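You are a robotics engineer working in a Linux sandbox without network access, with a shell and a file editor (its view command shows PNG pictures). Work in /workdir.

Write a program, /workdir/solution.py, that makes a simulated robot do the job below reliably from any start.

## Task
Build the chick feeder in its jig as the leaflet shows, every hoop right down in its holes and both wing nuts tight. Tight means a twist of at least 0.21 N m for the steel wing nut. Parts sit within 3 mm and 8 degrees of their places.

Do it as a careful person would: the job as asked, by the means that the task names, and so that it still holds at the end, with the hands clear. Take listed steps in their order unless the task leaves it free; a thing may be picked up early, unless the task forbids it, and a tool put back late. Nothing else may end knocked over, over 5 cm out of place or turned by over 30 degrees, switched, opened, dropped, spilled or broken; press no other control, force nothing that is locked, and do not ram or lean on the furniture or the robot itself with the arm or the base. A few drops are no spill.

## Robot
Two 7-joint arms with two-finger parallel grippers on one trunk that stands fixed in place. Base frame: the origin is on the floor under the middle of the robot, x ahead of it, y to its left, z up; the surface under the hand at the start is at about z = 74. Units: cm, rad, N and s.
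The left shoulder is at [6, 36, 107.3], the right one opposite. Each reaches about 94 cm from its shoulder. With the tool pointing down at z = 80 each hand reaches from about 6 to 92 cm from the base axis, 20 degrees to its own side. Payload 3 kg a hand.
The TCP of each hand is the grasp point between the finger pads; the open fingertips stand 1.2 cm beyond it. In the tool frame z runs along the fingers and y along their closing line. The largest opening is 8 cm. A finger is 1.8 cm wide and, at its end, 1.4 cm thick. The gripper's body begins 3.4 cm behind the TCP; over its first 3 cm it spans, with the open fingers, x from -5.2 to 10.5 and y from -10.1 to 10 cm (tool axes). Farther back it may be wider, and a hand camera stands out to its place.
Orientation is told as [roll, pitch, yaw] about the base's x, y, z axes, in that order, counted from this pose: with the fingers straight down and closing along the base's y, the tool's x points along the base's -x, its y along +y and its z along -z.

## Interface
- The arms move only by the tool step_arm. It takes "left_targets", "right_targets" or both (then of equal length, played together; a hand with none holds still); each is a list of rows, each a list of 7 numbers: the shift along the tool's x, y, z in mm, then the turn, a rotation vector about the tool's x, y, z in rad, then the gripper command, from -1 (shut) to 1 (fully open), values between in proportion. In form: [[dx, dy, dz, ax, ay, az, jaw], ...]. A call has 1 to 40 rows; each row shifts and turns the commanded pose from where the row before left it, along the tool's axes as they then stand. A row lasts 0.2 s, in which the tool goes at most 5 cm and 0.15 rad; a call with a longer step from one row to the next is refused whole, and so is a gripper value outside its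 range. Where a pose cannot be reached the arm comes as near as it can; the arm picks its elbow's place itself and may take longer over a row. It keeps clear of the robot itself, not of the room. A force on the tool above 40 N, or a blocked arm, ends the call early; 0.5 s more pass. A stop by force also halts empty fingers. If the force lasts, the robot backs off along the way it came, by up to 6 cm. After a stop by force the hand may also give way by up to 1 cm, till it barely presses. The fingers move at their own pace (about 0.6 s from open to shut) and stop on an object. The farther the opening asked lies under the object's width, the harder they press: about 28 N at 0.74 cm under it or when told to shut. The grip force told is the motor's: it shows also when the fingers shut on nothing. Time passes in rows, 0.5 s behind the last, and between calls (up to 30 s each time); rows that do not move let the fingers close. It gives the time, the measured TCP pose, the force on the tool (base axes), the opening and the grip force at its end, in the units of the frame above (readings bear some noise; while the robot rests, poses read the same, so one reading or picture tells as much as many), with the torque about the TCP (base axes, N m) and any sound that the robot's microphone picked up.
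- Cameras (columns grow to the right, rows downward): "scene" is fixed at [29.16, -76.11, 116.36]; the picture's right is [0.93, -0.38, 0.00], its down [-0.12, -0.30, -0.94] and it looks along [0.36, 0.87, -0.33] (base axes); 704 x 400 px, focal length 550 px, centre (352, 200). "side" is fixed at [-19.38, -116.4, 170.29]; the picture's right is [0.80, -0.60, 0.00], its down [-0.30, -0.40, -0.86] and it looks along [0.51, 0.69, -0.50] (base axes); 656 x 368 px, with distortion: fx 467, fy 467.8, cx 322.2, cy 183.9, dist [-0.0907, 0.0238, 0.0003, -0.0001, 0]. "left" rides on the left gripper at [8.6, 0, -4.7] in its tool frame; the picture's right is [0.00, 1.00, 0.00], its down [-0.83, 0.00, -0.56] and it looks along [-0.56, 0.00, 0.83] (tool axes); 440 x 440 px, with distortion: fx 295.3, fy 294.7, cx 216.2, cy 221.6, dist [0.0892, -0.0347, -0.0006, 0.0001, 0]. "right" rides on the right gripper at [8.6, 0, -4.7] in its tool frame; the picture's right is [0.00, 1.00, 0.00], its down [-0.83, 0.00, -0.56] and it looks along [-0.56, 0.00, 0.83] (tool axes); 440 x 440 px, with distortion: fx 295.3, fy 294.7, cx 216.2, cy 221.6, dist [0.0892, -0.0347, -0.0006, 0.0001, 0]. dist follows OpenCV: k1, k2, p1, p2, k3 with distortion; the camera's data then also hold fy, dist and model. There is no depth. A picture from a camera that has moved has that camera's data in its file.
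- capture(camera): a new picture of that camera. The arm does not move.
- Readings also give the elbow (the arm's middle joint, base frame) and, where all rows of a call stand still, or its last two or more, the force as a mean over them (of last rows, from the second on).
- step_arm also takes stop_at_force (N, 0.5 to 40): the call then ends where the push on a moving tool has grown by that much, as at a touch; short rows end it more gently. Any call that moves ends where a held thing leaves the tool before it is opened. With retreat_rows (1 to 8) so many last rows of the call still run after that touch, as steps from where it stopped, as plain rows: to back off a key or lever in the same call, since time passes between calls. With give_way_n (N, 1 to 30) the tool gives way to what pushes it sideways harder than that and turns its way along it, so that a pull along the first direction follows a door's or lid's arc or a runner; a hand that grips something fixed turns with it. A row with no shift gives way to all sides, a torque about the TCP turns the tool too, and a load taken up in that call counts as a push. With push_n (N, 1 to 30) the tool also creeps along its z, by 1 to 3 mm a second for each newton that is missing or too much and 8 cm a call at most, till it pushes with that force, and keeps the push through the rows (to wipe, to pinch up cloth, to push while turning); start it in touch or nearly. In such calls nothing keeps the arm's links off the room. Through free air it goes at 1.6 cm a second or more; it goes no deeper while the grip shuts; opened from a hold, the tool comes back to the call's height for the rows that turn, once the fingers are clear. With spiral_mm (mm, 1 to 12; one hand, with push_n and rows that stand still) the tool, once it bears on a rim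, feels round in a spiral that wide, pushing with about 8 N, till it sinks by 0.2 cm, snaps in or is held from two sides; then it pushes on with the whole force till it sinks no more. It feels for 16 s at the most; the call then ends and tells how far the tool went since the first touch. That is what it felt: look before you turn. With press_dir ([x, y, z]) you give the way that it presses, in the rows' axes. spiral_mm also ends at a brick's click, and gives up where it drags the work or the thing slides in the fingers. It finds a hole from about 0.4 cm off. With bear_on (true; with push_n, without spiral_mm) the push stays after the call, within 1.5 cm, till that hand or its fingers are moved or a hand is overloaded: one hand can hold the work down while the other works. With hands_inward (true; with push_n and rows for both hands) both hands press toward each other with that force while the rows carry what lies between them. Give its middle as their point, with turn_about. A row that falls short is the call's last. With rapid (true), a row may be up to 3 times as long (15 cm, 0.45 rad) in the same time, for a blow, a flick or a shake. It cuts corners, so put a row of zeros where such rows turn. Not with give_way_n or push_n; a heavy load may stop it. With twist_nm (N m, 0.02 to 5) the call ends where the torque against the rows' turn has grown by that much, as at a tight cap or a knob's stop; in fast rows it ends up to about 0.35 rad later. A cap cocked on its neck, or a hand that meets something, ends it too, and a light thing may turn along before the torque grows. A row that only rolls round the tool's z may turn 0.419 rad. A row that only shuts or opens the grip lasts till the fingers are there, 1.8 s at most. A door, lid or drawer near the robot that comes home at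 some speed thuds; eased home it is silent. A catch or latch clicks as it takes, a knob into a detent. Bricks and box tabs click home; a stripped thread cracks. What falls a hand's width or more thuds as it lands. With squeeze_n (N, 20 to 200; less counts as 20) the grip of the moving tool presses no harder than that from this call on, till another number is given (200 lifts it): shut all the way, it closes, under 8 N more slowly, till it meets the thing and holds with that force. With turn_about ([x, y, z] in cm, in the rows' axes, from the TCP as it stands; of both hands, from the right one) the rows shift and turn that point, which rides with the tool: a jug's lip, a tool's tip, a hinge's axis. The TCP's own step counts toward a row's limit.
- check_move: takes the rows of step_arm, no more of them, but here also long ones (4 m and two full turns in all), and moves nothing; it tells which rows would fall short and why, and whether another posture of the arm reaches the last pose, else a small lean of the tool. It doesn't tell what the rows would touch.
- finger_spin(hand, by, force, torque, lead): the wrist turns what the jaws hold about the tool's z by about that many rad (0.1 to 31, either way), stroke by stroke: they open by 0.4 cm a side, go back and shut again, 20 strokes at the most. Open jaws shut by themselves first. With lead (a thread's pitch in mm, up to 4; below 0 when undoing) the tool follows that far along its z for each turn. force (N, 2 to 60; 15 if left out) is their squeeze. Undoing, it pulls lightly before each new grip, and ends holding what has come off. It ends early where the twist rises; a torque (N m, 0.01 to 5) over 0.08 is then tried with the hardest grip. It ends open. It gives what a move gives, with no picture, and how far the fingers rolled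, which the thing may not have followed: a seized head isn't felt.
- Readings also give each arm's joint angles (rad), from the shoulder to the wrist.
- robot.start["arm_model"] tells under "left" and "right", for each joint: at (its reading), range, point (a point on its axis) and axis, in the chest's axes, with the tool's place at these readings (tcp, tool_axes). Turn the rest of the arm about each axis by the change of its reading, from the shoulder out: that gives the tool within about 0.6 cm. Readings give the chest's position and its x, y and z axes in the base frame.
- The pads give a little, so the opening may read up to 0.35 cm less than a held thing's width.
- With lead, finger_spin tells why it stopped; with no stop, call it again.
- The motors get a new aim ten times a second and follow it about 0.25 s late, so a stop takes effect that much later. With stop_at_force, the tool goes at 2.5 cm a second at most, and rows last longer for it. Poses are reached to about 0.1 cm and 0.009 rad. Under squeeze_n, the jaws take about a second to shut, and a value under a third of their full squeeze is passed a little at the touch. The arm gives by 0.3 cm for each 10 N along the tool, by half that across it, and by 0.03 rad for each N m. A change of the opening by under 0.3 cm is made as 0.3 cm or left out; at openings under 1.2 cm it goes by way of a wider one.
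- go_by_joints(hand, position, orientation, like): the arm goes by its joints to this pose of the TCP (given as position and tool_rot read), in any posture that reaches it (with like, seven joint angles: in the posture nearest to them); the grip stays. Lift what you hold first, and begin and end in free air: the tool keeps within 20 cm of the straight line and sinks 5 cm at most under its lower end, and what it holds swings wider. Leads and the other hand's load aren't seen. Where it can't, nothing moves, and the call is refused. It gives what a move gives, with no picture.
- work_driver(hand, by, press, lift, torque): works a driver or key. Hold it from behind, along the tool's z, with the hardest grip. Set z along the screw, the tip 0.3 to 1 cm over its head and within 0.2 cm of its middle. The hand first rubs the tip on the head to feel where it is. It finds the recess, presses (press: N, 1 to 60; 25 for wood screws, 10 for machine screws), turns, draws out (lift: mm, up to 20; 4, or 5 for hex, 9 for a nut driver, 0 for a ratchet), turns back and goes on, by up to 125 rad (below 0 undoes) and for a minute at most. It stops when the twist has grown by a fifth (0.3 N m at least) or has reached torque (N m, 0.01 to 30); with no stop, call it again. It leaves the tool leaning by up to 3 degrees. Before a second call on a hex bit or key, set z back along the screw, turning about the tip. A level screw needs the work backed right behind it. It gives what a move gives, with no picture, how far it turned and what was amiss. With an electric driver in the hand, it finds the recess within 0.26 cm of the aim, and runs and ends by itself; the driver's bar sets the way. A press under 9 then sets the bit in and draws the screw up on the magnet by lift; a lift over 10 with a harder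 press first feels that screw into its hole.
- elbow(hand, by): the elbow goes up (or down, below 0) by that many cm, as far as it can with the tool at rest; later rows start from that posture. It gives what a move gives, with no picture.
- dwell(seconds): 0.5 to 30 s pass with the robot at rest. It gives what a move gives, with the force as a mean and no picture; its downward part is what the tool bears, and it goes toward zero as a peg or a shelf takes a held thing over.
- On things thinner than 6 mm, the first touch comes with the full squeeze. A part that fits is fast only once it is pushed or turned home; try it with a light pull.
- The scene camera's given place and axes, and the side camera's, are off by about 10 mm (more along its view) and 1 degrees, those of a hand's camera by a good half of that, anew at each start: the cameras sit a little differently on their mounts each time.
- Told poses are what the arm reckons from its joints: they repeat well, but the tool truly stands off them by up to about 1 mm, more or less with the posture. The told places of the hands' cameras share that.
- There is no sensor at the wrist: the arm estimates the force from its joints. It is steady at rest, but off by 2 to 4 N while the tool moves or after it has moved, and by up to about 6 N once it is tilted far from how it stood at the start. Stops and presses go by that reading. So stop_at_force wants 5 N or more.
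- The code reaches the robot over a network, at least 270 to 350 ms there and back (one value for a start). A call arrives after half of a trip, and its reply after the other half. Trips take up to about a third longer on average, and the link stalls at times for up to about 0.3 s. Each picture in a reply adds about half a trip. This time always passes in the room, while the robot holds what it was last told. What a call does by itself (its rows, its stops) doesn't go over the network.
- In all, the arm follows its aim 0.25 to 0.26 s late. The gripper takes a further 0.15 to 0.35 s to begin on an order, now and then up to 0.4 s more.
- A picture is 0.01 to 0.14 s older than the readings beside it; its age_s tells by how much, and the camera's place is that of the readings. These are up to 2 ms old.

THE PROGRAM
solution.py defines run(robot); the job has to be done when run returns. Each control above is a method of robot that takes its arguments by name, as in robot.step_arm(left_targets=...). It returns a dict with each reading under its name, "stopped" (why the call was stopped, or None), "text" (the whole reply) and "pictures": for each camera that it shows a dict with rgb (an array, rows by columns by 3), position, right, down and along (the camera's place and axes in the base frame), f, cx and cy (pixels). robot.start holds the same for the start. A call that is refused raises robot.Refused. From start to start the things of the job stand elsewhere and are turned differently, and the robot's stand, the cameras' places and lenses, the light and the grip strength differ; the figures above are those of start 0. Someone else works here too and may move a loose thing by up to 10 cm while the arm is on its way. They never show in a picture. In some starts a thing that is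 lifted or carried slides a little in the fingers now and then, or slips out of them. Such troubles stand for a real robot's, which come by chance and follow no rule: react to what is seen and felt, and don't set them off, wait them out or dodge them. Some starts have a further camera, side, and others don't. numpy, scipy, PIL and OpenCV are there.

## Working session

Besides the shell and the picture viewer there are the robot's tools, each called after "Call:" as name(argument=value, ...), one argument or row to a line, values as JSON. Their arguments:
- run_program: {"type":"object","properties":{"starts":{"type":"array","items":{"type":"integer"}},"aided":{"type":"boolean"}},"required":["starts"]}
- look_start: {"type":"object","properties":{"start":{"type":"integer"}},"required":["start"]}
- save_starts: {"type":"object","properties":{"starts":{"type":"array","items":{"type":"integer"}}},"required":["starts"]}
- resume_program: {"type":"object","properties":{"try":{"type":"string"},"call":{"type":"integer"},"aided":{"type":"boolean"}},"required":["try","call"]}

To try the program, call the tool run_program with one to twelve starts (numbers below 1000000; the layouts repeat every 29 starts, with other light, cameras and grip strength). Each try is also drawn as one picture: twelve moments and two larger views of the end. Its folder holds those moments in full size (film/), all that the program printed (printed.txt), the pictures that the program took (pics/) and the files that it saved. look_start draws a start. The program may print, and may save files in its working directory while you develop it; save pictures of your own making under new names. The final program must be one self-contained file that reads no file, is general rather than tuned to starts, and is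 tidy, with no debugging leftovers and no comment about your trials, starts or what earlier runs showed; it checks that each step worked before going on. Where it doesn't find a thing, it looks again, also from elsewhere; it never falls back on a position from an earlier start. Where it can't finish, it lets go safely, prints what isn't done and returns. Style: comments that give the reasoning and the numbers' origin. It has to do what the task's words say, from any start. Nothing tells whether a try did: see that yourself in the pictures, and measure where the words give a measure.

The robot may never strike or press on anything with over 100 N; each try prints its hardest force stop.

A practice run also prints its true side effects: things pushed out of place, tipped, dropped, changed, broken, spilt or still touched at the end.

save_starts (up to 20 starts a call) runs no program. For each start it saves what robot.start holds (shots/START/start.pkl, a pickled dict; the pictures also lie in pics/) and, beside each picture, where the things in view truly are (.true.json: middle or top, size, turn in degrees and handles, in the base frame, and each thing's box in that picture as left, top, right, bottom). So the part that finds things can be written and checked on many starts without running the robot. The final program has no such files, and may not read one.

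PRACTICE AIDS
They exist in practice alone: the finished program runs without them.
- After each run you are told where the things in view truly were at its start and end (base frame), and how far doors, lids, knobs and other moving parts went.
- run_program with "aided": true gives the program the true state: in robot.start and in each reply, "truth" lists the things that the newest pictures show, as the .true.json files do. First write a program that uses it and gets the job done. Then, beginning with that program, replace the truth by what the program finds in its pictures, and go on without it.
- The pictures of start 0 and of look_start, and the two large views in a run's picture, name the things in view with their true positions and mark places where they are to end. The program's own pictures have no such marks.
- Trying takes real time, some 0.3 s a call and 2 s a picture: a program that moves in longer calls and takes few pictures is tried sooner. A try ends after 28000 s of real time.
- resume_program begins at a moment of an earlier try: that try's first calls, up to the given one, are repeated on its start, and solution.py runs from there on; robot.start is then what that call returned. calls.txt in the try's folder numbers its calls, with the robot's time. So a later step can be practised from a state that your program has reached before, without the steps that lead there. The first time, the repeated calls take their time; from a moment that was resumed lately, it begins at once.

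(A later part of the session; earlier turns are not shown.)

```bash
cd /workdir && cat src/70_nuts.py | grep -v '^ *\(note\|mark\)('; grep -h '#\|"""' src/20_view.py src/25_edges.py src/40_trough.py | cut -c1-140
```

```text
# ------------------------------------------------------------- the wing nuts

BETWEEN_TIPS = WING_LEVEL * Z


def resting(R):
    """A nut with some axes that rests on the level z = 0, with the middle of its wing tips over the origin."""
    points = (NUT.outline.points - BETWEEN_TIPS) @ R.T
    return Pose(-R @ BETWEEN_TIPS - points[:, 2].min() * Z, R)


# It stands, lies with its wings level, lies rolled onto either wing, or lies on both wings with its base up.
STANDING, LYING, *ASKEW = [resting(turn(X, tilt) @ turn(Z, spin))
                           for tilt, spin in ((0, 0), (90, 0), (90, 19), (90, -19), (117, 0))]
# To stand it up, a hand takes it by its wing tips and pitches over by more than 55 degrees; from within
# 36 degrees of upright it falls onto its base.  Pairs of pitches for taking and for letting go:
# A rolled nut has one tip on the bench, which only the whole lower edge of a pad catches.
TURN_UP = {"level": [(-8, 56), (0, 60), (6, 64)], "rolled": [(0, 58), (0, 62)], "base up": [(-25, 60)]}
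# A nut may lie so near the jig that the fingers only fit if they take it with part of their width.
ANY_WAY = list(itertools.product(range(0, 360, 15), (-24, -17, -9, 0, 8, 16, 26, 38), (0, -0.4, 0.4, -0.65, 0.65)))
LAST_WAYS = ANY_WAY + list(itertools.product(range(0, 360, 15), (-30, 48), (0, -0.4, 0.4)))


def off_the_bench(rest, ways, opening=4.2):
    """How to take a resting nut in some ways (yaw, pitch, aside): midway between the points that the pads will meet."""
    points, upright, found = rest(NUT.outline.points), rest.R[2, 2] > 0.7, []
    for yaw, pitch, aside in ways:
        along = points @ heading(yaw + 90)
        ends = [np.average(points, axis=0, weights=np.exp(k * along / 0.08)) for k in (-1, 1)]
        askew = abs((ends[1] - ends[0]) @ heading(yaw))
        middle = (ends[0] + ends[1]) / 2 + aside * heading(yaw)
        height = pad_height(pitch) + 0.3 * upright
        if np.ptp(along) < opening - 0.6:
            found.append(grip_at(at_height(middle, height), yaw, pitch, 2 * askew + 10 * aside ** 2, rest))
    return Handling(found, opening, (1.0 if len(ways) > 1 else 2.5, 3.3), grounded=not upright)


def fit_nut(bench, nut, views, level):
    """The best (merit, pose) for a nut that stands or lies on a level, near where it is thought to be."""
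    others, blockers, fits = bench.standing([nut]), bench.blockers([nut]), []
    # The sides of an upright nut mirror the wood; only what faces up looks like steel.
    tops = [piece[piece[:, 2] > low] for piece, low in zip(NUT_PIECES, (0.9, 1.6, 1.6))]
    for rest in [STANDING, LYING] + ASKEW:
        pieces, yaws = (tops, range(0, 180, 15)) if rest is STANDING else (NUT_PIECES, range(0, 360, 15))
        rests = [flat(level * Z, yaw) @ rest for yaw in yaws]
        for share, guess in match_shape(views, pieces, "steel", rests, nut.middle, 3.0, others)[:2]:
            place = lambda v: sliding(guess)(v).nudged([0, 0, 0, 0, 0, np.radians(v[3])]).shifted(v[4] * Z)
            spin = 6 if abs(rest.R[2, 2]) < 0.1 else 0.01
            pose, edges = fit_outline(views, NUT.outline, place, np.array([0.1, 0.1, 6, spin, 0.05]), (5, 3, 2, 1.5),
                                      lambda pose: NUT.solids(pose) + blockers)
            fits.append((edges + 0.2 * share, pose))
    return max(fits, key=lambda fit: fit[0])


def study_nut(bench, nut):
    """Finds out from close by where a nut is.  Returns how it rests, or None if it is not there."""
    hand, middle = nearest_hand(bench, nut.middle), nut.middle
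    level, merit = hand.trough.p[2] - RIM, 0
    if not on_feeder(bench, middle):
        middle = at_height(middle, bench.height + 0.7)
        merit, pose = fit_nut(bench, nut, close_looks(bench, hand, nut, middle), level)
    if merit < 0.78:                     # nuts reach 0.9 and more, other things 0.7 at the most
        # It may have fallen onto the feeder, against something or onto its wing tips.
        nut.part = NUT
        merit, pose = comb(bench, nut, close_looks(bench, hand, nut, middle, 3), middle, (2.5, 2.5, 0.8))
        if merit < (0.6 if on_feeder(bench, pose.p) else 0.7):   # on steel its edges are fainter
            return None
        level = max(level, pose(NUT.outline.points)[:, 2].min())
    rest = resting(turn(Z, -pose.yaw) @ pose.R)
    nut.part, nut.pose = NUT, flat(at_height(pose(BETWEEN_TIPS), level), pose.yaw) @ rest
    return rest


def on_stud(bench, nut, hand):
    """Whether a nut that has slipped has dropped right onto the stud on a hand's side, over its bracket."""
    stud = bench.trough.pose(SEATS["nut"][hand is bench.right][0].p)
    return (norm(nut.pose.p - stud) < 0.5 and nut.pose.R[2, 2] > 0.9
            and any(t.name == "bracket" and norm(t.pose.p - stud) < 1.5 for t in bench.things))


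def stand_up(bench, nut, hand):
    """Moves and turns a nut until it stands upright where a hand can take it.  Returns False if it is hemmed in."""
    to_stud = STANDING, HANDLING["nut"], [hand]
    to_turn = LYING, off_the_bench(LYING, [(90, -25, 0)]), bench.hands
    for _ in range(8):
        rest, choices = study_nut(bench, nut), []
        if rest is None:
            raise Mishap(nut, "is not where it seemed to be")
        upright = rest.R[2, 2] > 0.7
        handy = upright and ease(bench, nut.pose, HANDLING["nut"], [hand], beside_feeder(bench, nut)) < 2.5
        if handy or on_stud(bench, nut, hand):
            return True
        if not upright:
            spots = free_spots(bench, nut, *to_stud, otherwise=6)
            for take, leave in TURN_UP["base up" if rest.R[2, 2] < -0.2 else "rolled" if abs(rest.R[2, 0]) > 0.12 else "level"]:
                handling = off_the_bench(rest, [(90, take, 0)])
                release = raised(resting(turn(X, take - leave) @ rest.R), handling.grips[0][1], handling.opening)
                targets = [(cost + (leave - 56) / 3, spot @ release) for cost, spot in spots]
                choices.append((plan(bench, [nut], handling, targets), handling, targets))
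        choices = [choice for choice in choices if choice[0] and choice[0][0] < 15]
        if not choices:
            # It is only moved for now, to where there is room for the next step.
            targets = [(cost, spot @ rest) for cost, spot in free_spots(bench, nut, *(to_stud if upright else to_turn))]
            for ways, opening in ((ANY_WAY, 4.2), (LAST_WAYS, 3.7), (LAST_WAYS, 2.8)):
                handling = off_the_bench(rest, ways, opening)
                choices = [(plan(bench, [nut], handling, targets), handling, targets)]
                if choices[0][0]:
                    break
            else:
                if make_room(bench, nut):
                    continue
                return False
        best = min(choices, key=lambda choice: choice[0][0])
        relocate(bench, *best)
    return False


def stand_nuts_up(bench):
    """Done before all else, as the hoops would bar the way to a nut that lies beside the jig."""
    done = []

    def stand_next_up(hand):
        nut = loose(bench, "nut", done)[0]
        stand_up(bench, nut, hand)
        done.append(nut)

    for hand in bench.hands:
        persist(bench, lambda: stand_next_up(hand))


class Spanner:
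    """A hand at a stud.  It leans away from the bracket, which lets it swing 45 degrees to either side."""

    SWING, OPENING = 45, 3.9
    TIGHT = 0.21                         # N m, as asked
    TRAVEL, TURNS = 0.58, 6              # from the thread's start down to the bracket; M6 has a pitch of 1 mm

    def __init__(self, bench, hand, nut):
        self.bench, self.hand, self.nut = bench, hand, nut
        self.start = nut.seat.p          # where the nut met the thread
        self.swing, self.turned, self.sunk = 0.0, 0.0, 0.0

    @property
    def yaw(self):
        return self.hand.trough.yaw + (180 if self.start[0] > 0 else 0)

    def tool(self, swing, rise=0.0):
        # The pads span the wing tips and the top of the body; 2.5 mm inward, their lowest corner clears the jig.
        R = down(self.yaw + swing, NUT_PITCH)
        pad = self.hand.trough(self.start) + (1.5 - 0.75 * self.sunk + rise) * Z + 0.25 * heading(self.yaw + swing)
        return Pose(pad - R @ PAD, R)

    def turn_to(self, swing, step=8.0, **options):
        swings = np.linspace(self.swing, swing, int(np.ceil(abs(swing - self.swing) / step)) + 1)[1:]
        stopped = self.hand.follow([self.tool(s) for s in swings], **options)
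        self.swing = wrap(self.hand.split(self.hand.pose)[0] - self.yaw) if stopped else swing
        return stopped

    def look(self):
        """A picture from above the nut."""
        bench, hand, lifted = self.bench, self.hand, self.tool(self.swing, 2.5)
        hand.jaw = self.OPENING
        if norm(hand.aim.p - lifted.p) < 3:
            hand.follow(hand.line(lifted, 1.0) + hand.swing(self.tool(0, 5), lifted))
        else:
            bench.travel(hand, self.tool(0, 5))
        self.swing = 0.0
        return look_at_work(bench, hand, None)[0]

    def wings(self):
        """The swing at which the pads are parallel to the nut's wings."""
        bench, hand, nut, view = self.bench, self.hand, self.nut, self.look()
        blockers = bench.blockers([nut])
        boxes, fits = (lambda pose: NUT.solids(pose) + blockers), []
        guesses = [hand.trough @ flat(self.start - self.sunk * Z, yaw) for yaw in range(0, 180, 10)]
        for guess in sorted(guesses, key=lambda pose: -support([view], NUT.outline.placed(pose), boxes(pose), 3)[0])[:4]:
            fits.append(fit_outline([view], NUT.outline, lambda v: sliding(guess)(v).shifted(v[3] * Z),
                                    np.array([0.08, 0.08, 5, 0.08]), (5, 3, 2, 1.5), boxes))
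        pose, _ = max(fits, key=lambda fit: fit[1])
        return wrap(pose.yaw - self.yaw - 40, 180) + 40

    def shut(self):
        """False if the jaws have missed the nut: its body is 1.4 cm across, the stud 0.6."""
        self.hand.grip(0)
        missed = self.hand.opening < 1.0
        if missed:
            self.hand.grip(self.OPENING)
        return not missed

    def come_down(self, swing):
        self.hand.follow(self.hand.swing(self.tool(swing, 2.5)))
        self.hand.settle(self.tool(swing))
        self.swing = swing

    def spin_down(self, turns):
        """Quarter turns, on the wing tips and on the body by turns, until the nut has made so many in all."""
        misses = 0
        for _ in range(4 * self.TURNS):
            # The nut runs a degree or two ahead in each stroke, and 15 degrees off its tips slip from the pads:
            # so the hand looks at it again after each turn.  It was put on with its wings at 90 degrees.
            wings = self.wings()
            self.turned += wrap(90 - self.turned - wings, 180)
            self.come_down(min(wrap(wings - 5, 90) + 5, self.SWING))
            for stroke in range(4):
                if stroke:
                    self.turn_to(self.SWING - 1)
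                start, left = self.swing, 360 * turns - self.turned
                misses = 0 if self.shut() else misses + 1
                if misses:
                    break
                self.sunk = self.TRAVEL * min((self.turned + 90) / (360 * self.TURNS), 1)
                stiff = left < 5 or self.turn_to(max(-self.SWING, start - left), twist_nm=0.45)
                self.hand.grip(self.OPENING)
                self.turned += start - self.swing
                if stiff or self.turned > 360 * turns - 5:
                    return
            if misses == 3:
                self.look()
                self.nut.seat = None
                raise Mishap(self.nut, "is not on its stud")

    def tighten(self):
        """Short strokes, in which the pads' edges drive the wings, until the nut has more than once withstood the twist asked."""
        hand, excess = self.hand, 0.0
        for _ in range(50):
            # The edges meet the wings 33 degrees past parallel; 15 degrees on, a fast nut has pried the jaws open.
            self.come_down(float(np.clip(self.wings() - 20, 28 - self.SWING, self.SWING)))
            if not self.shut():
                continue
            self.turn_to(self.swing - 28, 3, twist_nm=0.9)
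            loaded = hand.moment[2]
            hand.grip(self.OPENING)
            # The told moment is off by up to 0.2 N m after a move, but the same before and after letting go.
            # What noise is left, 0.1 N m, is outweighed by adding up how far the strokes went past the mark.
            excess += max(loaded - hand.moment[2] - self.TIGHT, 0)
            if excess > 0.8:
                self.sunk = self.TRAVEL
                self.nut.seat = flat(self.start - self.TRAVEL * Z, self.wings() + self.yaw - hand.trough.yaw)
                return
        raise Trouble("the nut does not get tight")


def screw_on(bench, hand, seats):
    """Puts a nut on the stud on a hand's side and tightens it."""
    handling = HANDLING["nut"]
    # One that has fallen near this stud comes first, as it may lie in the way there.
    nut = min(loose(bench, "nut"), key=lambda nut: (norm(nut.pose.p - hand.trough(seats[0].p)) > 7, nut.pose.R[2, 2] < 0.7,
                                                    ease(bench, nut.pose, handling, [hand], bench.cloud())))
    upright = stand_up(bench, nut, hand)
    if on_stud(bench, nut, hand):
        nut.seat = seats[0]
    else:
        choice = upright and plan_seating(bench, [nut], seats, [hand])
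        if not choice:
            raise Mishap(nut, "is out of the hand's reach")
        pick(bench, hand, nut, choice[2], handling)
        insert(bench, hand, choice[3], handling)
    spanner = Spanner(bench, hand, nut)
    spanner.spin_down(spanner.TURNS - 0.5)
    # The strokes jog the trough, and the bracket creeps round its stud: it is set square while it still turns freely.
    bracket = min((t for t in bench.things if t.name == "bracket"), key=lambda t: norm(t.pose.p - nut.pose.p))
    make_sure(bench, hand, bracket, lambda: [spanner.look()])
    spanner.spin_down(spanner.TURNS)
    spanner.tighten()
    pose, _ = as_built(bench, hand, bracket, [spanner.look()])
    bracket.seat = flat(bracket.seat.p, pose.yaw - hand.trough.yaw)
# ------------------------------------------------------------------ pictures
DIRECTIONS = 12                          # that edges are sorted into
    """One picture of a hand camera, with that camera's calibrated place."""
        self.hands = hands               # as boxes, where they were when it was taken
        # Logarithms make contrasts the same in light and shade; the 12 keeps
        # the grain of the darkest parts down.
        """The change per pixel, across and down, of brightness and of two hues, as shares of the brightness."""
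        # Shadows and grain change the brightness alone, so the hues count more.
        """For each direction: how much nearer a pixel is to a clear edge that runs that way than those around it are."""
        """Log red over blue and log red over green."""
        """From -1 to 1: how much each pixel looks like a material.  Warmth is 0 for steel and 1 for the bench."""
        """Where the pixels' rays meet the height z."""
        """True for pixels in the picture and not behind the hand's own fingers."""
        # The fingers fill the rows from 305 down.  Their inner edges lie 26 px
        # from the middle column per cm of half opening; 14 px covers the mount's error.
    """A grid of points in a pose's xy plane, indexed [x, y]."""
    """Places at the height z of round spots that are darker than all around them."""
    # The Hessian's smaller eigenvalue is large for a dot and near zero for a line.
    """The centroid of a dark round spot near a place, or None if there is none."""
        # Clipped, so that light that falls into part of a hole does not pull the centroid.
# ------------------------------------------------- fitting outlines to pictures
    """A part's edges as rows of: point, direction, the normals of the two faces that meet, radius.
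    """
    """The outline of a flat polygon drawn out along a vector."""
    """True for points that lie behind one of some boxes (pose, low corner, high corner)."""
    """Edge strength across a placed outline's visible points, in half pixels up to a reach.
    """
    # An edge that runs toward the camera is only a spot in the picture.
    """For a placed outline's points: indices, the nearest clear edge's pixel, normal, and weight."""
    # Saturated, so that a highlight does not outweigh the true edge beside it.
    """The share of a placed outline's visible points that lie within some pixels of an edge, and their number."""
    """Lays an outline on the pictures' edges.
    """
    """For fit_outline: a thing that stands on a level and may lie shifted and turned."""
# ------------------------------------------------ calibrating on the trough
# The dark side of the two shut pads and the ends of the white fingers beside them, in the tool frame.
    """Pairs (index, pixel) of the rim's holes that show near where a trough pose puts them."""
    """Looks for the hole pattern anywhere in a picture; returns a rough pose and the holes seen."""
    # Any two dots may be the end holes of a row.  The camera is not calibrated yet,
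    # so the scale may be 10 % off, and an affine map takes up the skew.
    """Fits the trough's pose and the camera's mount to holes seen from several sides.
    """
        out = [v[4:7] / 3, v[7:] / 0.06]   # a weak pull toward the told mount
    """A rough pose, from pictures taken ever farther from the middle of the bench."""
    """Finds the hand camera's true mount, which may be 1.5 cm and a degree off the told one."""
    # Turns tell where the camera sits, shifts how it is turned: along, distance, yaw, pitch.
    # Where an end of the trough is hidden, the pattern may be taken a hole further on: so each picture is left out in turn.
    # The shut pads tie the camera to the true fingers, whatever the joints tell.  They show alike in
    # all the pictures, so their mean has no edges of the bench that could be taken for them.
    # The colour cast differs between cameras: take the hues of the trough's floor and of the bench around the jig.
    """The trough's pose in a close picture, or None.  It has 2 mm of play in its jig."""
    # The jig's edges run 2 mm beside the end plates' and may be taken for them, so a poor fit is begun anew nearby.
```

View /workdir/runs/060_start228/film.png

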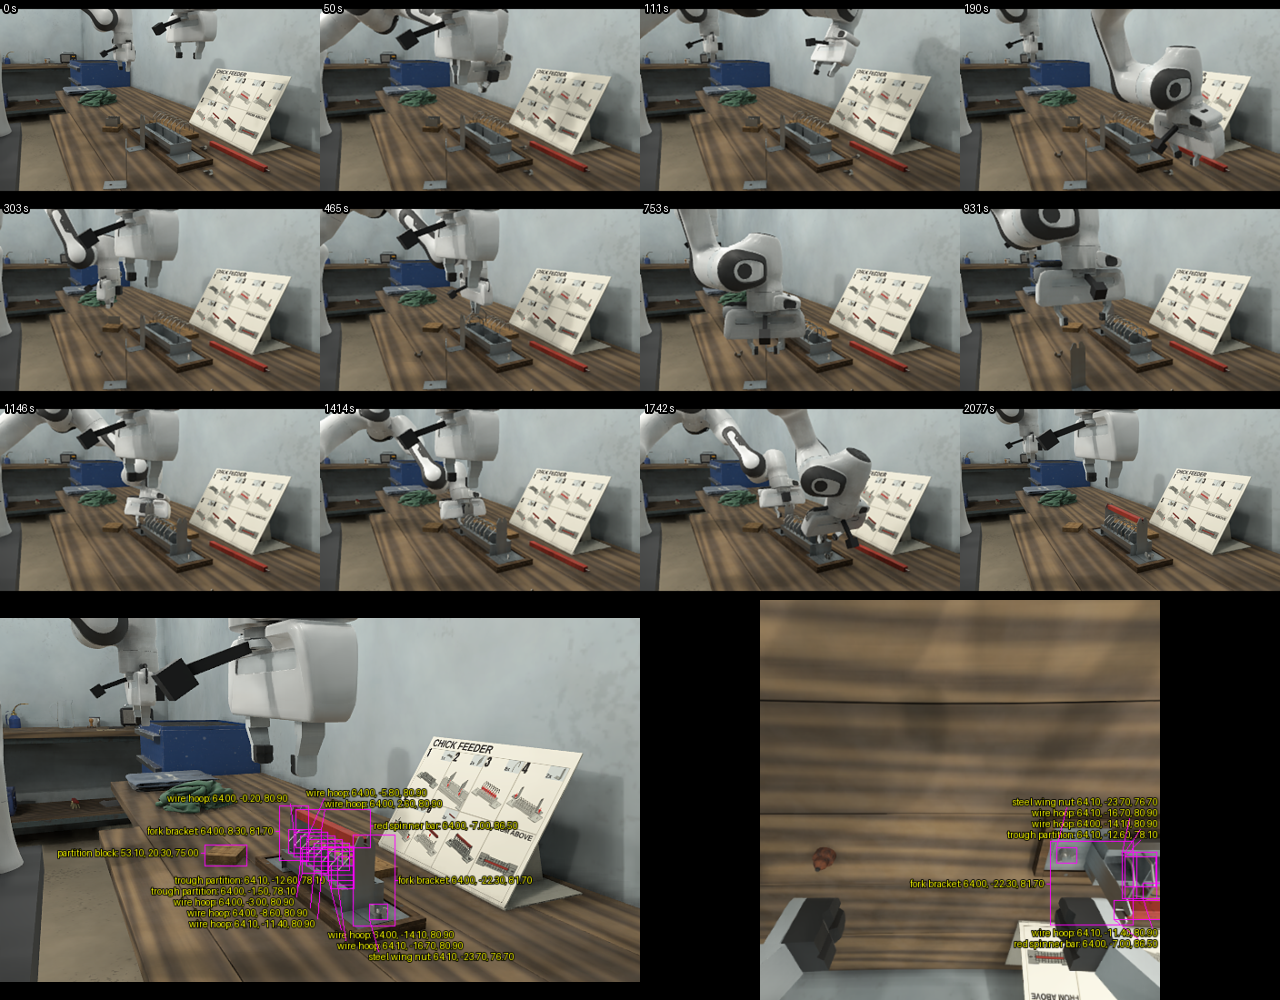

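Call:
run_program(
  starts=[235,236,237,238,239,240,241,242,243,244,245,246],
)

```text
start 235: the program ran to its end; ended at 2032 s after 1087 calls; force stops 0; side effects: none; picture: runs/061_start235/film.png
truly, at the start (base frame, cm): trough partition middle [64.1, 24.0, 77.2], turned -113.0 degrees; trough partition middle [62.5, 20.3, 77.2], turned -113.0 degrees; wire hoop middle [80.1, 24.3, 77.5], turned -100.0 degrees; wire hoop middle [79.5, 21.1, 77.5], turned -100.0 degrees; wire hoop middle [79.0, 17.9, 77.5], turned -100.0 degrees; wire hoop middle [78.4, 14.8, 77.5], turned -100.0 degrees; wire hoop middle [77.8, 11.6, 77.5], turned -100.0 degrees; wire hoop middle [77.3, 8.6, 77.5], turned -100.0 degrees; wire hoop middle [76.7, 5.3, 77.5], turned -100.0 degrees; wire hoop middle [76.1, 2.3, 77.5], turned -100.0 degrees; fork bracket middle [74.8, -9.2, 80.2], turned -75.0 degrees; fork bracket middle [46.8, -8.6, 80.2], turned -168.0 degrees; red spinner bar middle [64.7, -33.0, 74.8], turned -4.0 degrees; steel wing nut middle [71.8, -19.2, 74.7], turned 57.0 degrees; steel wing nut middle [81.8, -26.7, 74.7], turned -88.0 degrees; feeder trough middle [64.0, -7.0, 77.3], turned -90.0 degrees
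truly, at the end (base frame, cm): trough partition middle [64.1, -12.5, 78.1], turned -90.0 degrees; trough partition middle [64.0, -1.3, 78.1], turned -90.0 degrees; wire hoop middle [64.0, 2.7, 80.9], turned -90.0 degrees; wire hoop middle [64.0, 0.0, 80.9], turned -90.0 degrees; wire hoop middle [64.0, -2.9, 80.9], turned -90.0 degrees; wire hoop middle [64.1, -5.7, 80.9], turned -90.0 degrees; wire hoop middle [64.1, -8.4, 80.9], turned -90.0 degrees; wire hoop middle [64.1, -11.3, 80.9], turned -90.0 degrees; wire hoop middle [64.1, -14.1, 80.9], turned -90.0 degrees; wire hoop middle [64.1, -16.8, 80.9], turned 90.0 degrees; fork bracket middle [64.0, -22.2, 81.7], turned -89.0 degrees; fork bracket middle [64.0, 8.4, 81.7], turned 88.0 degrees; red spinner bar middle [64.0, -6.9, 86.5], turned 90.0 degrees; steel wing nut middle [64.1, 9.7, 76.7], turned -55.0 degrees; steel wing nut middle [64.1, -23.5, 76.7], turned -59.0 degrees; partition block middle [63.2, 22.0, 75.0], turned -112.0 degrees
the chick feeder is built

start 236: the program ran to its end; ended at 2109 s after 1086 calls; force stops 0; side effects: none; picture: runs/061_start236/film.png
truly, at the start (base frame, cm): trough partition middle [47.6, 34.4, 77.2], turned -69.0 degrees; trough partition middle [49.0, 30.7, 77.2], turned -69.0 degrees; wire hoop middle [72.4, 32.6, 77.5], turned -93.0 degrees; wire hoop middle [72.3, 29.3, 77.5], turned -93.0 degrees; wire hoop middle [72.1, 26.1, 77.5], turned -93.0 degrees; wire hoop middle [71.9, 23.0, 77.5], turned -93.0 degrees; wire hoop middle [71.8, 19.8, 77.5], turned -93.0 degrees; wire hoop middle [71.6, 16.7, 77.5], turned -93.0 degrees; wire hoop middle [71.5, 13.4, 77.5], turned -93.0 degrees; wire hoop middle [71.3, 10.3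, 77.5], turned -93.0 degrees; fork bracket middle [72.8, -12.4, 80.2], turned 64.0 degrees; fork bracket middle [50.5, -33.0, 80.2], turned 159.0 degrees; red spinner bar middle [78.6, -15.5, 74.8], turned -89.0 degrees; steel wing nut middle [71.0, 2.3, 74.7], turned 131.0 degrees; steel wing nut middle [70.5, -21.7, 74.7], turned 61.0 degrees; partition block middle [48.3, 32.6, 75.0], turned -69.0 degrees
truly, at the end (base frame, cm): trough partition middle [59.1, 8.7, 78.1], turned -90.0 degrees; trough partition middle [59.1, -2.5, 78.1], turned -90.0 degrees; wire hoop middle [59.0, 12.8, 80.9], turned -90.0 degrees; wire hoop middle [59.0, 10.0, 80.9], turned -90.0 degrees; wire hoop middle [59.1, 7.1, 80.9], turned -90.0 degrees; wire hoop middle [59.1, 4.3, 80.9], turned -90.0 degrees; wire hoop middle [59.1, 1.5, 80.9], turned -90.0 degrees; wire hoop middle [59.1, -1.2, 80.9], turned -90.0 degrees; wire hoop middle [59.1, -4.1, 80.9], turned -90.0 degrees; wire hoop middle [59.1, -6.9, 80.9], turned -90.0 degrees; fork bracket middle [59.0, 18.3, 81.7], turned 89.0 degrees; fork bracket middle [59.1, -12.3, 81.7], turned -89.0 degrees; red spinner bar middle [59.0, 3.2, 86.5], turned -90.0 degrees; steel wing nut middle [59.1, 19.7, 76.7], turned 115.0 degrees; steel wing nut middle [59.1, -13.5, 76.7], turned 117.0 degrees; partition block middle [48.2, 32.6, 75.0], turned -70.0 degrees
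the chick feeder is built

start 237: the program ran to its end; ended at 1808 s after 971 calls; force stops 0; side effects: none; picture: runs/061_start237/film.png
truly, at the start (base frame, cm): trough partition middle [56.9, 28.2, 77.2], turned -123.0 degrees; trough partition middle [54.7, 24.9, 77.2], turned -123.0 degrees; wire hoop middle [75.7, 20.4, 77.5], turned -95.0 degrees; wire hoop middle [75.4, 17.1, 77.5], turned -95.0 degrees; wire hoop middle [75.2, 13.9, 77.5], turned -95.0 degrees; wire hoop middle [74.9, 10.7, 77.5], turned -95.0 degrees; wire hoop middle [74.6, 7.6, 77.5], turned -95.0 degrees; wire hoop middle [74.4, 4.5, 77.5], turned -95.0 degrees; wire hoop middle [74.1, 1.2, 77.5], turned -95.0 degrees; wire hoop middle [73.9, -1.9, 77.5], turned -95.0 degrees; fork bracket middle [45.0, -21.7, 80.2], turned -158.0 degrees; fork bracket middle [52.6, -46.7, 80.2], turned -77.0 degrees; red spinner bar middle [78.2, -24.4, 74.8], turned -90.0 degrees; steel wing nut middle [71.5, -22.8, 74.7], turned -70.0 degrees; steel wing nut middle [72.8, -16.4, 74.7], turned -134.0 degrees; feeder trough middle [59.0, -7.0, 77.3], turned -90.0 degrees
truly, at the end (base frame, cm): trough partition middle [59.2, -12.5, 78.1], turned -90.0 degrees; trough partition middle [59.2, -1.4, 78.1], turned -90.0 degrees; wire hoop middle [59.1, 2.7, 80.9], turned -90.0 degrees; wire hoop middle [59.1, -0.1, 80.9], turned -90.0 degrees; wire hoop middle [59.0, -2.8, 80.9], turned -90.0 degrees; wire hoop middle [59.2, -5.7, 80.9], turned -90.0 degrees; wire hoop middle [59.2, -8.5, 80.9], turned -90.0 degrees; wire hoop middle [59.1, -11.3, 80.9], turned -90.0 degrees; wire hoop middle [59.1, -14.1, 80.9], turned -90.0 degrees; wire hoop middle [59.1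, -16.8, 80.9], turned -90.0 degrees; fork bracket middle [59.0, 8.3, 81.7], turned 91.0 degrees; fork bracket middle [59.1, -22.2, 81.7], turned -88.0 degrees; red spinner bar middle [59.0, -7.0, 86.5], turned -90.0 degrees; steel wing nut middle [59.1, -23.5, 76.7], turned 126.0 degrees; steel wing nut middle [59.1, 9.7, 76.7], turned -61.0 degrees; partition block middle [55.8, 26.6, 75.0], turned -123.0 degrees
the chick feeder is built

start 238: the program ran to its end; ended at 1896 s after 1020 calls; force stops 0; side effects: none; picture: runs/061_start238/film.png
truly, at the start (base frame, cm): trough partition middle [54.1, 24.3, 77.2], turned -82.0 degrees; trough partition middle [54.7, 20.4, 77.2], turned -82.0 degrees; wire hoop middle [70.7, 19.4, 77.5], turned -78.0 degrees; wire hoop middle [71.4, 16.1, 77.5], turned -78.0 degrees; wire hoop middle [72.0, 13.0, 77.5], turned -78.0 degrees; wire hoop middle [72.7, 9.9, 77.5], turned -78.0 degrees; wire hoop middle [73.3, 6.7, 77.5], turned -78.0 degrees; wire hoop middle [74.0, 3.7, 77.5], turned -78.0 degrees; wire hoop middle [74.6, 0.5, 77.5], turned -78.0 degrees; wire hoop middle [75.3, -2.6, 77.5], turned -78.0 degrees; fork bracket middle [69.7, -38.3, 80.2], turned 76.0 degrees; fork bracket middle [50.1, -39.2, 80.2], turned 22.0 degrees; red spinner bar middle [79.9, -29.4, 74.8], turned -91.0 degrees; steel wing nut middle [69.7, -15.0, 75.0], turned -74.0 degrees; steel wing nut middle [72.7, -23.8, 74.7], turned -96.0 degrees; feeder trough middle [59.0, -12.0, 77.3], turned -90.0 degrees
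truly, at the end (base frame, cm): trough partition middle [59.1, -6.3, 78.1], turned -90.0 degrees; trough partition middle [59.1, -17.5, 78.1], turned -90.0 degrees; wire hoop middle [59.0, -2.3, 80.9], turned -90.0 degrees; wire hoop middle [59.0, -5.1, 80.9], turned -90.0 degrees; wire hoop middle [59.0, -7.9, 80.9], turned -90.0 degrees; wire hoop middle [59.1, -10.7, 80.9], turned -90.0 degrees; wire hoop middle [59.1, -13.5, 80.9], turned -90.0 degrees; wire hoop middle [59.1, -16.3, 80.9], turned -90.0 degrees; wire hoop middle [59.1, -19.1, 80.9], turned -90.0 degrees; wire hoop middle [59.1, -21.9, 80.9], turned -90.0 degrees; fork bracket middle [59.2, 3.4, 81.7], turned 93.0 degrees; fork bracket middle [59.1, -27.3, 81.7], turned -89.0 degrees; red spinner bar middle [59.1, -11.9, 86.5], turned -91.0 degrees; steel wing nut middle [59.1, 4.6, 76.7], turned 126.0 degrees; steel wing nut middle [59.1, -28.6, 76.7], turned -58.0 degrees; partition block middle [54.4, 22.4, 75.0], turned -82.0 degrees
the nut is not where it seemed to be: looking again
the chick feeder is built

start 239: the program ran to its end; ended at 2010 s after 1048 calls; force stops 0; side effects: none; picture: runs/061_start239/film.png
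truly, at the start (base frame, cm): trough partition middle [52.9, 21.9, 77.2], turned -91.0 degrees; trough partition middle [52.9, 17.9, 77.2], turned -91.0 degrees; wire hoop middle [72.3, 22.4, 77.5], turned -94.0 degrees; wire hoop middle [72.1, 19.1, 77.5], turned -94.0 degrees; wire hoop middle [71.8, 15.9, 77.5], turned -94.0 degrees; wire hoop middle [71.6, 12.7, 77.5], turned -94.0 degrees; wire hoop middle [71.4, 9.5, 77.5], turned -94.0 degrees; wire hoop middle [71.2, 6.4, 77.5], turned -94.0 degrees; wire hoop middle [70.9, 3.1, 77.5], turned -94.0 degrees; wire hoop middle [70.7, 0.0, 77.5], turned -94.0 degrees; fork bracket middle [58.1, -41.4, 80.2], turned -95.0 degrees; fork bracket middle [48.4, -24.9, 80.2], turned 162.0 degrees; red spinner bar middle [70.0, -33.2, 74.8], turned 0.0 degrees; steel wing nut middle [71.1, -11.9, 74.7], turned 103.0 degrees; steel wing nut middle [78.6, -9.0, 74.7], turned 148.0 degrees; partition block middle [52.9, 19.9, 75.0], turned -91.0 degrees
truly, at the end (base frame, cm): trough partition middle [59.1, -1.3, 78.1], turned -90.0 degrees; trough partition middle [59.2, -12.5, 78.1], turned -90.0 degrees; wire hoop middle [59.0, 2.8, 80.9], turned -90.0 degrees; wire hoop middle [59.0, 0.0, 80.9], turned -90.0 degrees; wire hoop middle [59.0, -2.8, 80.9], turned -90.0 degrees; wire hoop middle [59.0, -5.6, 80.9], turned -90.0 degrees; wire hoop middle [59.0, -8.4, 80.9], turned -90.0 degrees; wire hoop middle [59.2, -11.2, 80.9], turned -90.0 degrees; wire hoop middle [59.2, -14.0, 80.9], turned -90.0 degrees; wire hoop middle [59.1, -16.8, 80.9], turned -90.0 degrees; fork bracket middle [59.1, -22.2, 81.7], turned -90.0 degrees; fork bracket middle [59.2, 8.4, 81.7], turned 93.0 degrees; red spinner bar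 middle [59.1, -6.7, 86.5], turned 90.0 degrees; steel wing nut middle [59.1, -23.5, 76.7], turned 135.0 degrees; steel wing nut middle [59.1, 9.7, 76.7], turned -45.0 degrees; partition block middle [52.9, 19.8, 75.0], turned -91.0 degrees
the chick feeder is built

start 240: the program ran to its end; ended at 2211 s after 1147 calls; force stops 4, the hardest at 48 N; side effects: none; picture: runs/061_start240/film.png
truly, at the start (base frame, cm): trough partition middle [53.3, 16.1, 77.2], turned -128.0 degrees; trough partition middle [50.8, 12.9, 77.2], turned -128.0 degrees; wire hoop middle [78.7, 29.3, 77.5], turned -91.0 degrees; wire hoop middle [78.6, 26.0, 77.5], turned -91.0 degrees; wire hoop middle [78.6, 22.8, 77.5], turned -91.0 degrees; wire hoop middle [78.5, 19.6, 77.5], turned -91.0 degrees; wire hoop middle [78.5, 16.4, 77.5], turned -91.0 degrees; wire hoop middle [78.4, 13.3, 77.5], turned -91.0 degrees; wire hoop middle [78.3, 10.0, 77.5], turned -91.0 degrees; wire hoop middle [78.3, 6.9, 77.5], turned -91.0 degrees; fork bracket middle [76.8, -16.3, 80.2], turned 107.0 degrees; fork bracket middle [50.8, -11.7, 80.2], turned -136.0 degrees; red spinner bar middle [80.1, -36.7, 74.8], turned -174.0 degrees; steel wing nut middle [72.8, 0.0, 74.7], turned -117.0 degrees; steel wing nut middle [78.1, -27.4, 74.7], turned 47.0 degrees; feeder trough middle [64.0, -2.0, 77.3], turned -90.0 degrees
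truly, at the end (base frame, cm): trough partition middle [64.1, -7.6, 78.1], turned 90.0 degrees; trough partition middle [64.1, 3.5, 78.1], turned -90.0 degrees; wire hoop middle [64.0, 7.6, 80.9], turned -90.0 degrees; wire hoop middle [64.0, 4.9, 80.9], turned -90.0 degrees; wire hoop middle [64.1, 2.1, 80.9], turned -90.0 degrees; wire hoop middle [64.2, -0.8, 80.9], turned -90.0 degrees; wire hoop middle [64.1, -3.6, 80.9], turned -90.0 degrees; wire hoop middle [64.1, -6.3, 80.9], turned -90.0 degrees; wire hoop middle [64.1, -9.2, 80.9], turned 90.0 degrees; wire hoop middle [64.1, -12.0, 80.9], turned 90.0 degrees; fork bracket middle [64.1, 13.4, 81.7], turned 90.0 degrees; fork bracket middle [64.2, -17.3, 81.7], turned -89.0 degrees; red spinner bar middle [64.1, -2.0, 86.5], turned -90.0 degrees; steel wing nut middle [64.1, 14.6, 76.7], turned -58.0 degrees; steel wing nut middle [64.1, -18.6, 76.7], turned -54.0 degrees; partition block middle [52.2, 14.6, 75.0], turned -129.0 degrees
the bracket is not in its place: looking again
the bar is not where it was: looking again
the chick feeder is built

start 241: the program ran to its end; ended at 1926 s after 995 calls; force stops 0; side effects: none; picture: runs/061_start241/film.png
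truly, at the start (base frame, cm): trough partition middle [57.0, 26.2, 77.2], turned -83.0 degrees; trough partition middle [57.5, 22.3, 77.2], turned -83.0 degrees; wire hoop middle [76.6, 20.3, 77.5], turned -101.0 degrees; wire hoop middle [75.9, 17.0, 77.5], turned -101.0 degrees; wire hoop middle [75.4, 13.9, 77.5], turned -101.0 degrees; wire hoop middle [74.8, 10.7, 77.5], turned -101.0 degrees; wire hoop middle [74.2, 7.6, 77.5], turned -101.0 degrees; wire hoop middle [73.6, 4.6, 77.5], turned -101.0 degrees; wire hoop middle [73.0, 1.3, 77.5], turned -101.0 degrees; wire hoop middle [72.5, -1.7, 77.5], turned -101.0 degrees; fork bracket middle [53.2, -39.5, 80.2], turned -31.0 degrees; fork bracket middle [71.7, -36.8, 80.2], turned -152.0 degrees; red spinner bar middle [44.7, -1.4, 74.8], turned 74.0 degrees; steel wing nut middle [72.0, -15.7, 74.7], turned 60.0 degrees; steel wing nut middle [72.5, -26.9, 74.7], turned -145.0 degrees; feeder trough middle [59.0, -7.0, 77.3], turned -90.0 degrees
truly, at the end (base frame, cm): trough partition middle [59.1, -1.3, 78.1], turned -90.0 degrees; trough partition middle [59.1, -12.5, 78.1], turned -90.0 degrees; wire hoop middle [59.0, 2.8, 80.9], turned -90.0 degrees; wire hoop middle [59.0, 0.0, 80.9], turned -90.0 degrees; wire hoop middle [59.0, -2.8, 80.9], turned -90.0 degrees; wire hoop middle [59.1, -5.6, 80.9], turned -90.0 degrees; wire hoop middle [59.1, -8.4, 80.9], turned -90.0 degrees; wire hoop middle [59.1, -11.2, 80.9], turned -90.0 degrees; wire hoop middle [59.2, -14.0, 80.9], turned -90.0 degrees; wire hoop middle [59.2, -16.8, 80.9], turned -90.0 degrees; fork bracket middle [59.1, -22.2, 81.7], turned -90.0 degrees; fork bracket middle [59.0, 8.5, 81.7], turned 88.0 degrees; red spinner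 bar middle [59.0, -7.0, 86.5], turned 90.0 degrees; steel wing nut middle [59.1, 9.7, 76.7], turned 119.0 degrees; steel wing nut middle [59.1, -23.5, 76.7], turned -59.0 degrees; partition block middle [57.3, 24.2, 75.0], turned -83.0 degrees
the nut is not where it seemed to be: looking again
the chick feeder is built

start 242: the program ran to its end; ended at 2066 s after 1049 calls; force stops 0; side effects: none; picture: runs/061_start242/film.png
truly, at the start (base frame, cm): trough partition middle [61.5, 39.0, 77.2], turned -110.0 degrees; trough partition middle [60.1, 35.2, 77.2], turned -110.0 degrees; wire hoop middle [73.3, 24.4, 77.5], turned -84.0 degrees; wire hoop middle [73.6, 21.1, 77.5], turned -84.0 degrees; wire hoop middle [74.0, 18.0, 77.5], turned -84.0 degrees; wire hoop middle [74.3, 14.8, 77.5], turned -84.0 degrees; wire hoop middle [74.7, 11.6, 77.5], turned -84.0 degrees; wire hoop middle [75.0, 8.5, 77.5], turned -84.0 degrees; wire hoop middle [75.3, 5.2, 77.5], turned -84.0 degrees; wire hoop middle [75.7, 2.2, 77.5], turned -84.0 degrees; fork bracket middle [61.7, -26.3, 80.2], turned 116.0 degrees; fork bracket middle [73.2, -21.8, 80.2], turned -22.0 degrees; red spinner bar middle [40.4, -7.3, 74.8], turned 88.0 degrees; steel wing nut middle [77.8, -5.5, 74.7], turned 26.0 degrees; steel wing nut middle [75.8, -13.7, 74.7], turned -70.0 degrees; feeder trough middle [59.0, 3.0, 77.3], turned -90.0 degrees
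truly, at the end (base frame, cm): trough partition middle [59.2, -2.5, 78.1], turned -90.0 degrees; trough partition middle [59.1, 8.7, 78.1], turned -90.0 degrees; wire hoop middle [59.0, 12.8, 80.9], turned -90.0 degrees; wire hoop middle [59.0, 10.0, 80.9], turned -90.0 degrees; wire hoop middle [59.0, 7.2, 80.9], turned -90.0 degrees; wire hoop middle [59.1, 4.4, 80.9], turned -90.0 degrees; wire hoop middle [59.1, 1.6, 80.9], turned -90.0 degrees; wire hoop middle [59.1, -1.2, 80.9], turned -90.0 degrees; wire hoop middle [59.1, -4.0, 80.9], turned -90.0 degrees; wire hoop middle [59.2, -6.8, 80.9], turned -90.0 degrees; fork bracket middle [59.2, 18.4, 81.7], turned 92.0 degrees; fork bracket middle [59.1, -12.2, 81.7], turned -90.0 degrees; red spinner bar middle [59.1, 3.1, 86.5], turned 90.0 degrees; steel wing nut middle [59.1, 19.7, 76.7], turned -49.0 degrees; steel wing nut middle [59.1, -13.5, 76.7], turned 133.0 degrees; partition block middle [60.8, 37.1, 75.0], turned -110.0 degrees
the chick feeder is built

start 243: the program ran to its end; ended at 2260 s after 1137 calls; force stops 1, the hardest at 40 N; side effects: none; picture: runs/061_start243/film.png
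truly, at the start (base frame, cm): trough partition middle [54.2, 24.6, 77.2], turned -93.0 degrees; trough partition middle [53.9, 20.6, 77.2], turned -93.0 degrees; wire hoop middle [72.7, 15.3, 77.5], turned -83.0 degrees; wire hoop middle [73.1, 12.0, 77.5], turned -83.0 degrees; wire hoop middle [73.5, 8.9, 77.5], turned -83.0 degrees; wire hoop middle [73.9, 5.7, 77.5], turned -83.0 degrees; wire hoop middle [74.2, 2.5, 77.5], turned -83.0 degrees; wire hoop middle [74.6, -0.6, 77.5], turned -83.0 degrees; wire hoop middle [75.0, -3.8, 77.5], turned -83.0 degrees; wire hoop middle [75.4, -6.9, 77.5], turned -83.0 degrees; fork bracket middle [63.2, -38.9, 80.2], turned -80.0 degrees; fork bracket middle [51.4, -45.2, 80.2], turned -151.0 degrees; red spinner bar middle [79.4, -30.7, 74.8], turned -86.0 degrees; steel wing nut middle [72.1, -14.5, 74.7], turned 76.0 degrees; steel wing nut middle [71.0, -36.5, 74.7], turned 93.0 degrees; feeder trough middle [59.0, -12.0, 77.3], turned -90.0 degrees
truly, at the end (base frame, cm): trough partition middle [59.2, -6.3, 78.1], turned -90.0 degrees; trough partition middle [59.1, -17.5, 78.1], turned -90.0 degrees; wire hoop middle [59.0, -2.1, 80.9], turned -90.0 degrees; wire hoop middle [59.1, -4.8, 80.9], turned -90.0 degrees; wire hoop middle [59.1, -7.6, 80.9], turned -90.0 degrees; wire hoop middle [59.1, -10.4, 80.9], turned -90.0 degrees; wire hoop middle [59.1, -13.2, 80.9], turned -90.0 degrees; wire hoop middle [59.1, -16.0, 80.9], turned -90.0 degrees; wire hoop middle [59.2, -18.8, 80.9], turned -90.0 degrees; wire hoop middle [59.2, -21.6, 80.9], turned -90.0 degrees; fork bracket middle [59.1, -27.2, 81.7], turned -90.0 degrees; fork bracket middle [59.0, 3.4, 81.7], turned 90.0 degrees; red spinner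 bar middle [59.0, -11.8, 86.5], turned -90.0 degrees; steel wing nut middle [59.1, 4.7, 76.7], turned -48.0 degrees; steel wing nut middle [59.1, -28.5, 76.7], turned -47.0 degrees; partition block middle [54.1, 22.6, 75.0], turned -93.0 degrees
the nut slipped out of the jaws: looking again
the chick feeder is built

start 244: the program ran to its end; ended at 1935 s after 1011 calls; force stops 0; side effects: none; picture: runs/061_start244/film.png
truly, at the start (base frame, cm): trough partition middle [57.1, 25.6, 77.2], turned -126.0 degrees; trough partition middle [54.7, 22.4, 77.2], turned -126.0 degrees; wire hoop middle [72.1, 21.0, 77.5], turned -79.0 degrees; wire hoop middle [72.7, 17.8, 77.5], turned -79.0 degrees; wire hoop middle [73.3, 14.6, 77.5], turned -79.0 degrees; wire hoop middle [73.8, 11.5, 77.5], turned -79.0 degrees; wire hoop middle [74.4, 8.3, 77.5], turned -79.0 degrees; wire hoop middle [75.0, 5.3, 77.5], turned -79.0 degrees; wire hoop middle [75.6, 2.0, 77.5], turned -79.0 degrees; wire hoop middle [76.2, -1.0, 77.5], turned -79.0 degrees; fork bracket middle [48.7, -18.2, 80.2], turned 134.0 degrees; fork bracket middle [54.5, -35.4, 80.2], turned -39.0 degrees; red spinner bar middle [79.3, -19.3, 74.8], turned -99.0 degrees; steel wing nut middle [68.2, -19.3, 74.7], turned -102.0 degrees; steel wing nut middle [72.8, -17.5, 74.7], turned -98.0 degrees; partition block middle [55.9, 24.0, 75.0], turned -126.0 degrees
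truly, at the end (base frame, cm): trough partition middle [59.1, -12.6, 78.1], turned -90.0 degrees; trough partition middle [59.1, -1.4, 78.1], turned -90.0 degrees; wire hoop middle [59.0, 2.7, 80.9], turned -90.0 degrees; wire hoop middle [59.0, -0.1, 80.9], turned -90.0 degrees; wire hoop middle [59.0, -2.9, 80.9], turned -90.0 degrees; wire hoop middle [59.1, -5.7, 80.9], turned -90.0 degrees; wire hoop middle [59.1, -8.5, 80.9], turned -90.0 degrees; wire hoop middle [59.1, -11.3, 80.9], turned -90.0 degrees; wire hoop middle [59.1, -14.1, 80.9], turned -90.0 degrees; wire hoop middle [59.1, -16.9, 80.9], turned -90.0 degrees; fork bracket middle [59.0, 8.3, 81.7], turned 90.0 degrees; fork bracket middle [59.0, -22.3, 81.7], turned -90.0 degrees; red spinner bar middle [59.0, -7.0, 86.5], turned -90.0 degrees; steel wing nut middle [59.1, -23.6, 76.7], turned 117.0 degrees; steel wing nut middle [59.1, 9.6, 76.7], turned -68.0 degrees; partition block middle [55.9, 24.0, 75.0], turned -126.0 degrees
the chick feeder is built

start 245: the program ran to its end; ended at 2121 s after 1078 calls; force stops 0; side effects: none; picture: runs/061_start245/film.png
truly, at the start (base frame, cm): trough partition middle [48.2, 19.5, 77.2], turned -111.0 degrees; trough partition middle [46.8, 15.8, 77.2], turned -111.0 degrees; wire hoop middle [77.1, 28.4, 77.5], turned -93.0 degrees; wire hoop middle [76.9, 25.1, 77.5], turned -93.0 degrees; wire hoop middle [76.8, 21.9, 77.5], turned -93.0 degrees; wire hoop middle [76.6, 18.7, 77.5], turned -93.0 degrees; wire hoop middle [76.5, 15.5, 77.5], turned -93.0 degrees; wire hoop middle [76.3, 12.4, 77.5], turned -93.0 degrees; wire hoop middle [76.2, 9.1, 77.5], turned -93.0 degrees; wire hoop middle [76.0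, 6.0, 77.5], turned -93.0 degrees; fork bracket middle [69.3, -19.7, 80.2], turned 42.0 degrees; fork bracket middle [46.5, -19.9, 80.2], turned 66.0 degrees; red spinner bar middle [77.2, -21.1, 74.8], turned -91.0 degrees; steel wing nut middle [69.8, -11.5, 74.7], turned -112.0 degrees; steel wing nut middle [61.8, -25.8, 74.7], turned 178.0 degrees; feeder trough middle [59.0, -2.0, 77.3], turned -90.0 degrees
truly, at the end (base frame, cm): trough partition middle [59.2, 3.7, 78.1], turned -90.0 degrees; trough partition middle [59.2, -7.5, 78.1], turned -90.0 degrees; wire hoop middle [59.0, 7.8, 80.9], turned -90.0 degrees; wire hoop middle [59.1, 4.9, 80.9], turned -90.0 degrees; wire hoop middle [59.1, 2.2, 80.9], turned -90.0 degrees; wire hoop middle [59.1, -0.6, 80.9], turned -90.0 degrees; wire hoop middle [59.2, -3.4, 80.9], turned -90.0 degrees; wire hoop middle [59.2, -6.2, 80.9], turned -90.0 degrees; wire hoop middle [59.2, -9.0, 80.9], turned -90.0 degrees; wire hoop middle [59.2, -11.8, 80.9], turned -90.0 degrees; fork bracket middle [59.0, -17.2, 81.7], turned -88.0 degrees; fork bracket middle [59.1, 13.4, 81.7], turned 90.0 degrees; red spinner bar middle [59.1, -1.9, 86.5], turned -90.0 degrees; steel wing nut middle [59.1, 14.7, 76.7], turned 137.0 degrees; steel wing nut middle [59.1, -18.5, 76.7], turned -47.0 degrees; partition block middle [47.5, 17.6, 75.0], turned -111.0 degrees
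the chick feeder is built

start 246: the program ran to its end; ended at 1863 s after 960 calls; force stops 0; side effects: none; picture: runs/061_start246/film.png
truly, at the start (base frame, cm): trough partition middle [69.4, 38.9, 77.2], turned -118.0 degrees; trough partition middle [67.6, 35.3, 77.2], turned -118.0 degrees; wire hoop middle [80.2, 29.6, 77.5], turned -88.0 degrees; wire hoop middle [80.3, 26.3, 77.5], turned -88.0 degrees; wire hoop middle [80.4, 23.1, 77.5], turned -88.0 degrees; wire hoop middle [80.5, 19.9, 77.5], turned -88.0 degrees; wire hoop middle [80.7, 16.7, 77.5], turned -88.0 degrees; wire hoop middle [80.8, 13.6, 77.5], turned -88.0 degrees; wire hoop middle [80.9, 10.3, 77.5], turned -88.0 degrees; wire hoop middle [81.0, 7.2, 77.5], turned -88.0 degrees; fork bracket middle [40.9, -8.0, 80.2], turned 174.0 degrees; fork bracket middle [70.3, -28.9, 80.2], turned -71.0 degrees; red spinner bar middle [76.8, -20.4, 74.8], turned 94.0 degrees; steel wing nut middle [83.1, -1.2, 74.7], turned 174.0 degrees; steel wing nut middle [71.7, -13.9, 74.7], turned 97.0 degrees; partition block middle [68.5, 37.1, 75.0], turned -118.0 degrees
truly, at the end (base frame, cm): trough partition middle [64.1, -2.6, 78.1], turned -90.0 degrees; trough partition middle [64.0, 8.5, 78.1], turned -90.0 degrees; wire hoop middle [64.0, 12.7, 80.9], turned -90.0 degrees; wire hoop middle [64.1, 9.9, 80.9], turned -90.0 degrees; wire hoop middle [64.0, 7.1, 80.9], turned -90.0 degrees; wire hoop middle [64.1, 4.3, 80.9], turned -90.0 degrees; wire hoop middle [64.1, 1.5, 80.9], turned -90.0 degrees; wire hoop middle [64.1, -1.3, 80.9], turned -90.0 degrees; wire hoop middle [64.1, -4.1, 80.9], turned -90.0 degrees; wire hoop middle [64.1, -6.9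, 80.9], turned -90.0 degrees; fork bracket middle [64.0, 18.3, 81.7], turned 89.0 degrees; fork bracket middle [64.0, -12.5, 81.7], turned -89.0 degrees; red spinner bar middle [63.8, 2.9, 86.5], turned 90.0 degrees; steel wing nut middle [64.1, 19.6, 76.7], turned 118.0 degrees; steel wing nut middle [64.1, -13.6, 76.7], turned -57.0 degrees; partition block middle [68.5, 37.0, 75.0], turned -119.0 degrees
the chick feeder is built
```

```bash
cd /workdir && cmp solution.py dev/final_v2.py && echo same
ls runs/061_start240 runs/061_start240/film; ls runs/061_start240/pics | wc -l; cat runs/061_start240/printed.txt; grep -v "step_arm$\|capture$\|check_move$" runs/061_start240/calls.txt | head -20
```

```text
same
runs/061_start240:
calls.txt
film
film.png
pics
printed.txt
solution.py

runs/061_start240/film:
00_0s.png
01_52s.png
02_129s.png
03_218s.png
04_352s.png
05_537s.png
06_740s.png
07_964s.png
08_1193s.png
09_1472s.png
10_1810s.png
11_2211s.png
556
the bracket is not in its place: looking again
the bar is not where it was: looking again
the chick feeder is built
160 325.5 s go_by_joints
440 803.5 s go_by_joints
702 1297.9 s go_by_joints
798 1494.3 s go_by_joints
943 1795.8 s go_by_joints
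1013 1929.4 s go_by_joints
1019 1944.5 s go_by_joints
1080 2079.3 s go_by_joints
1086 2092.8 s go_by_joints
```

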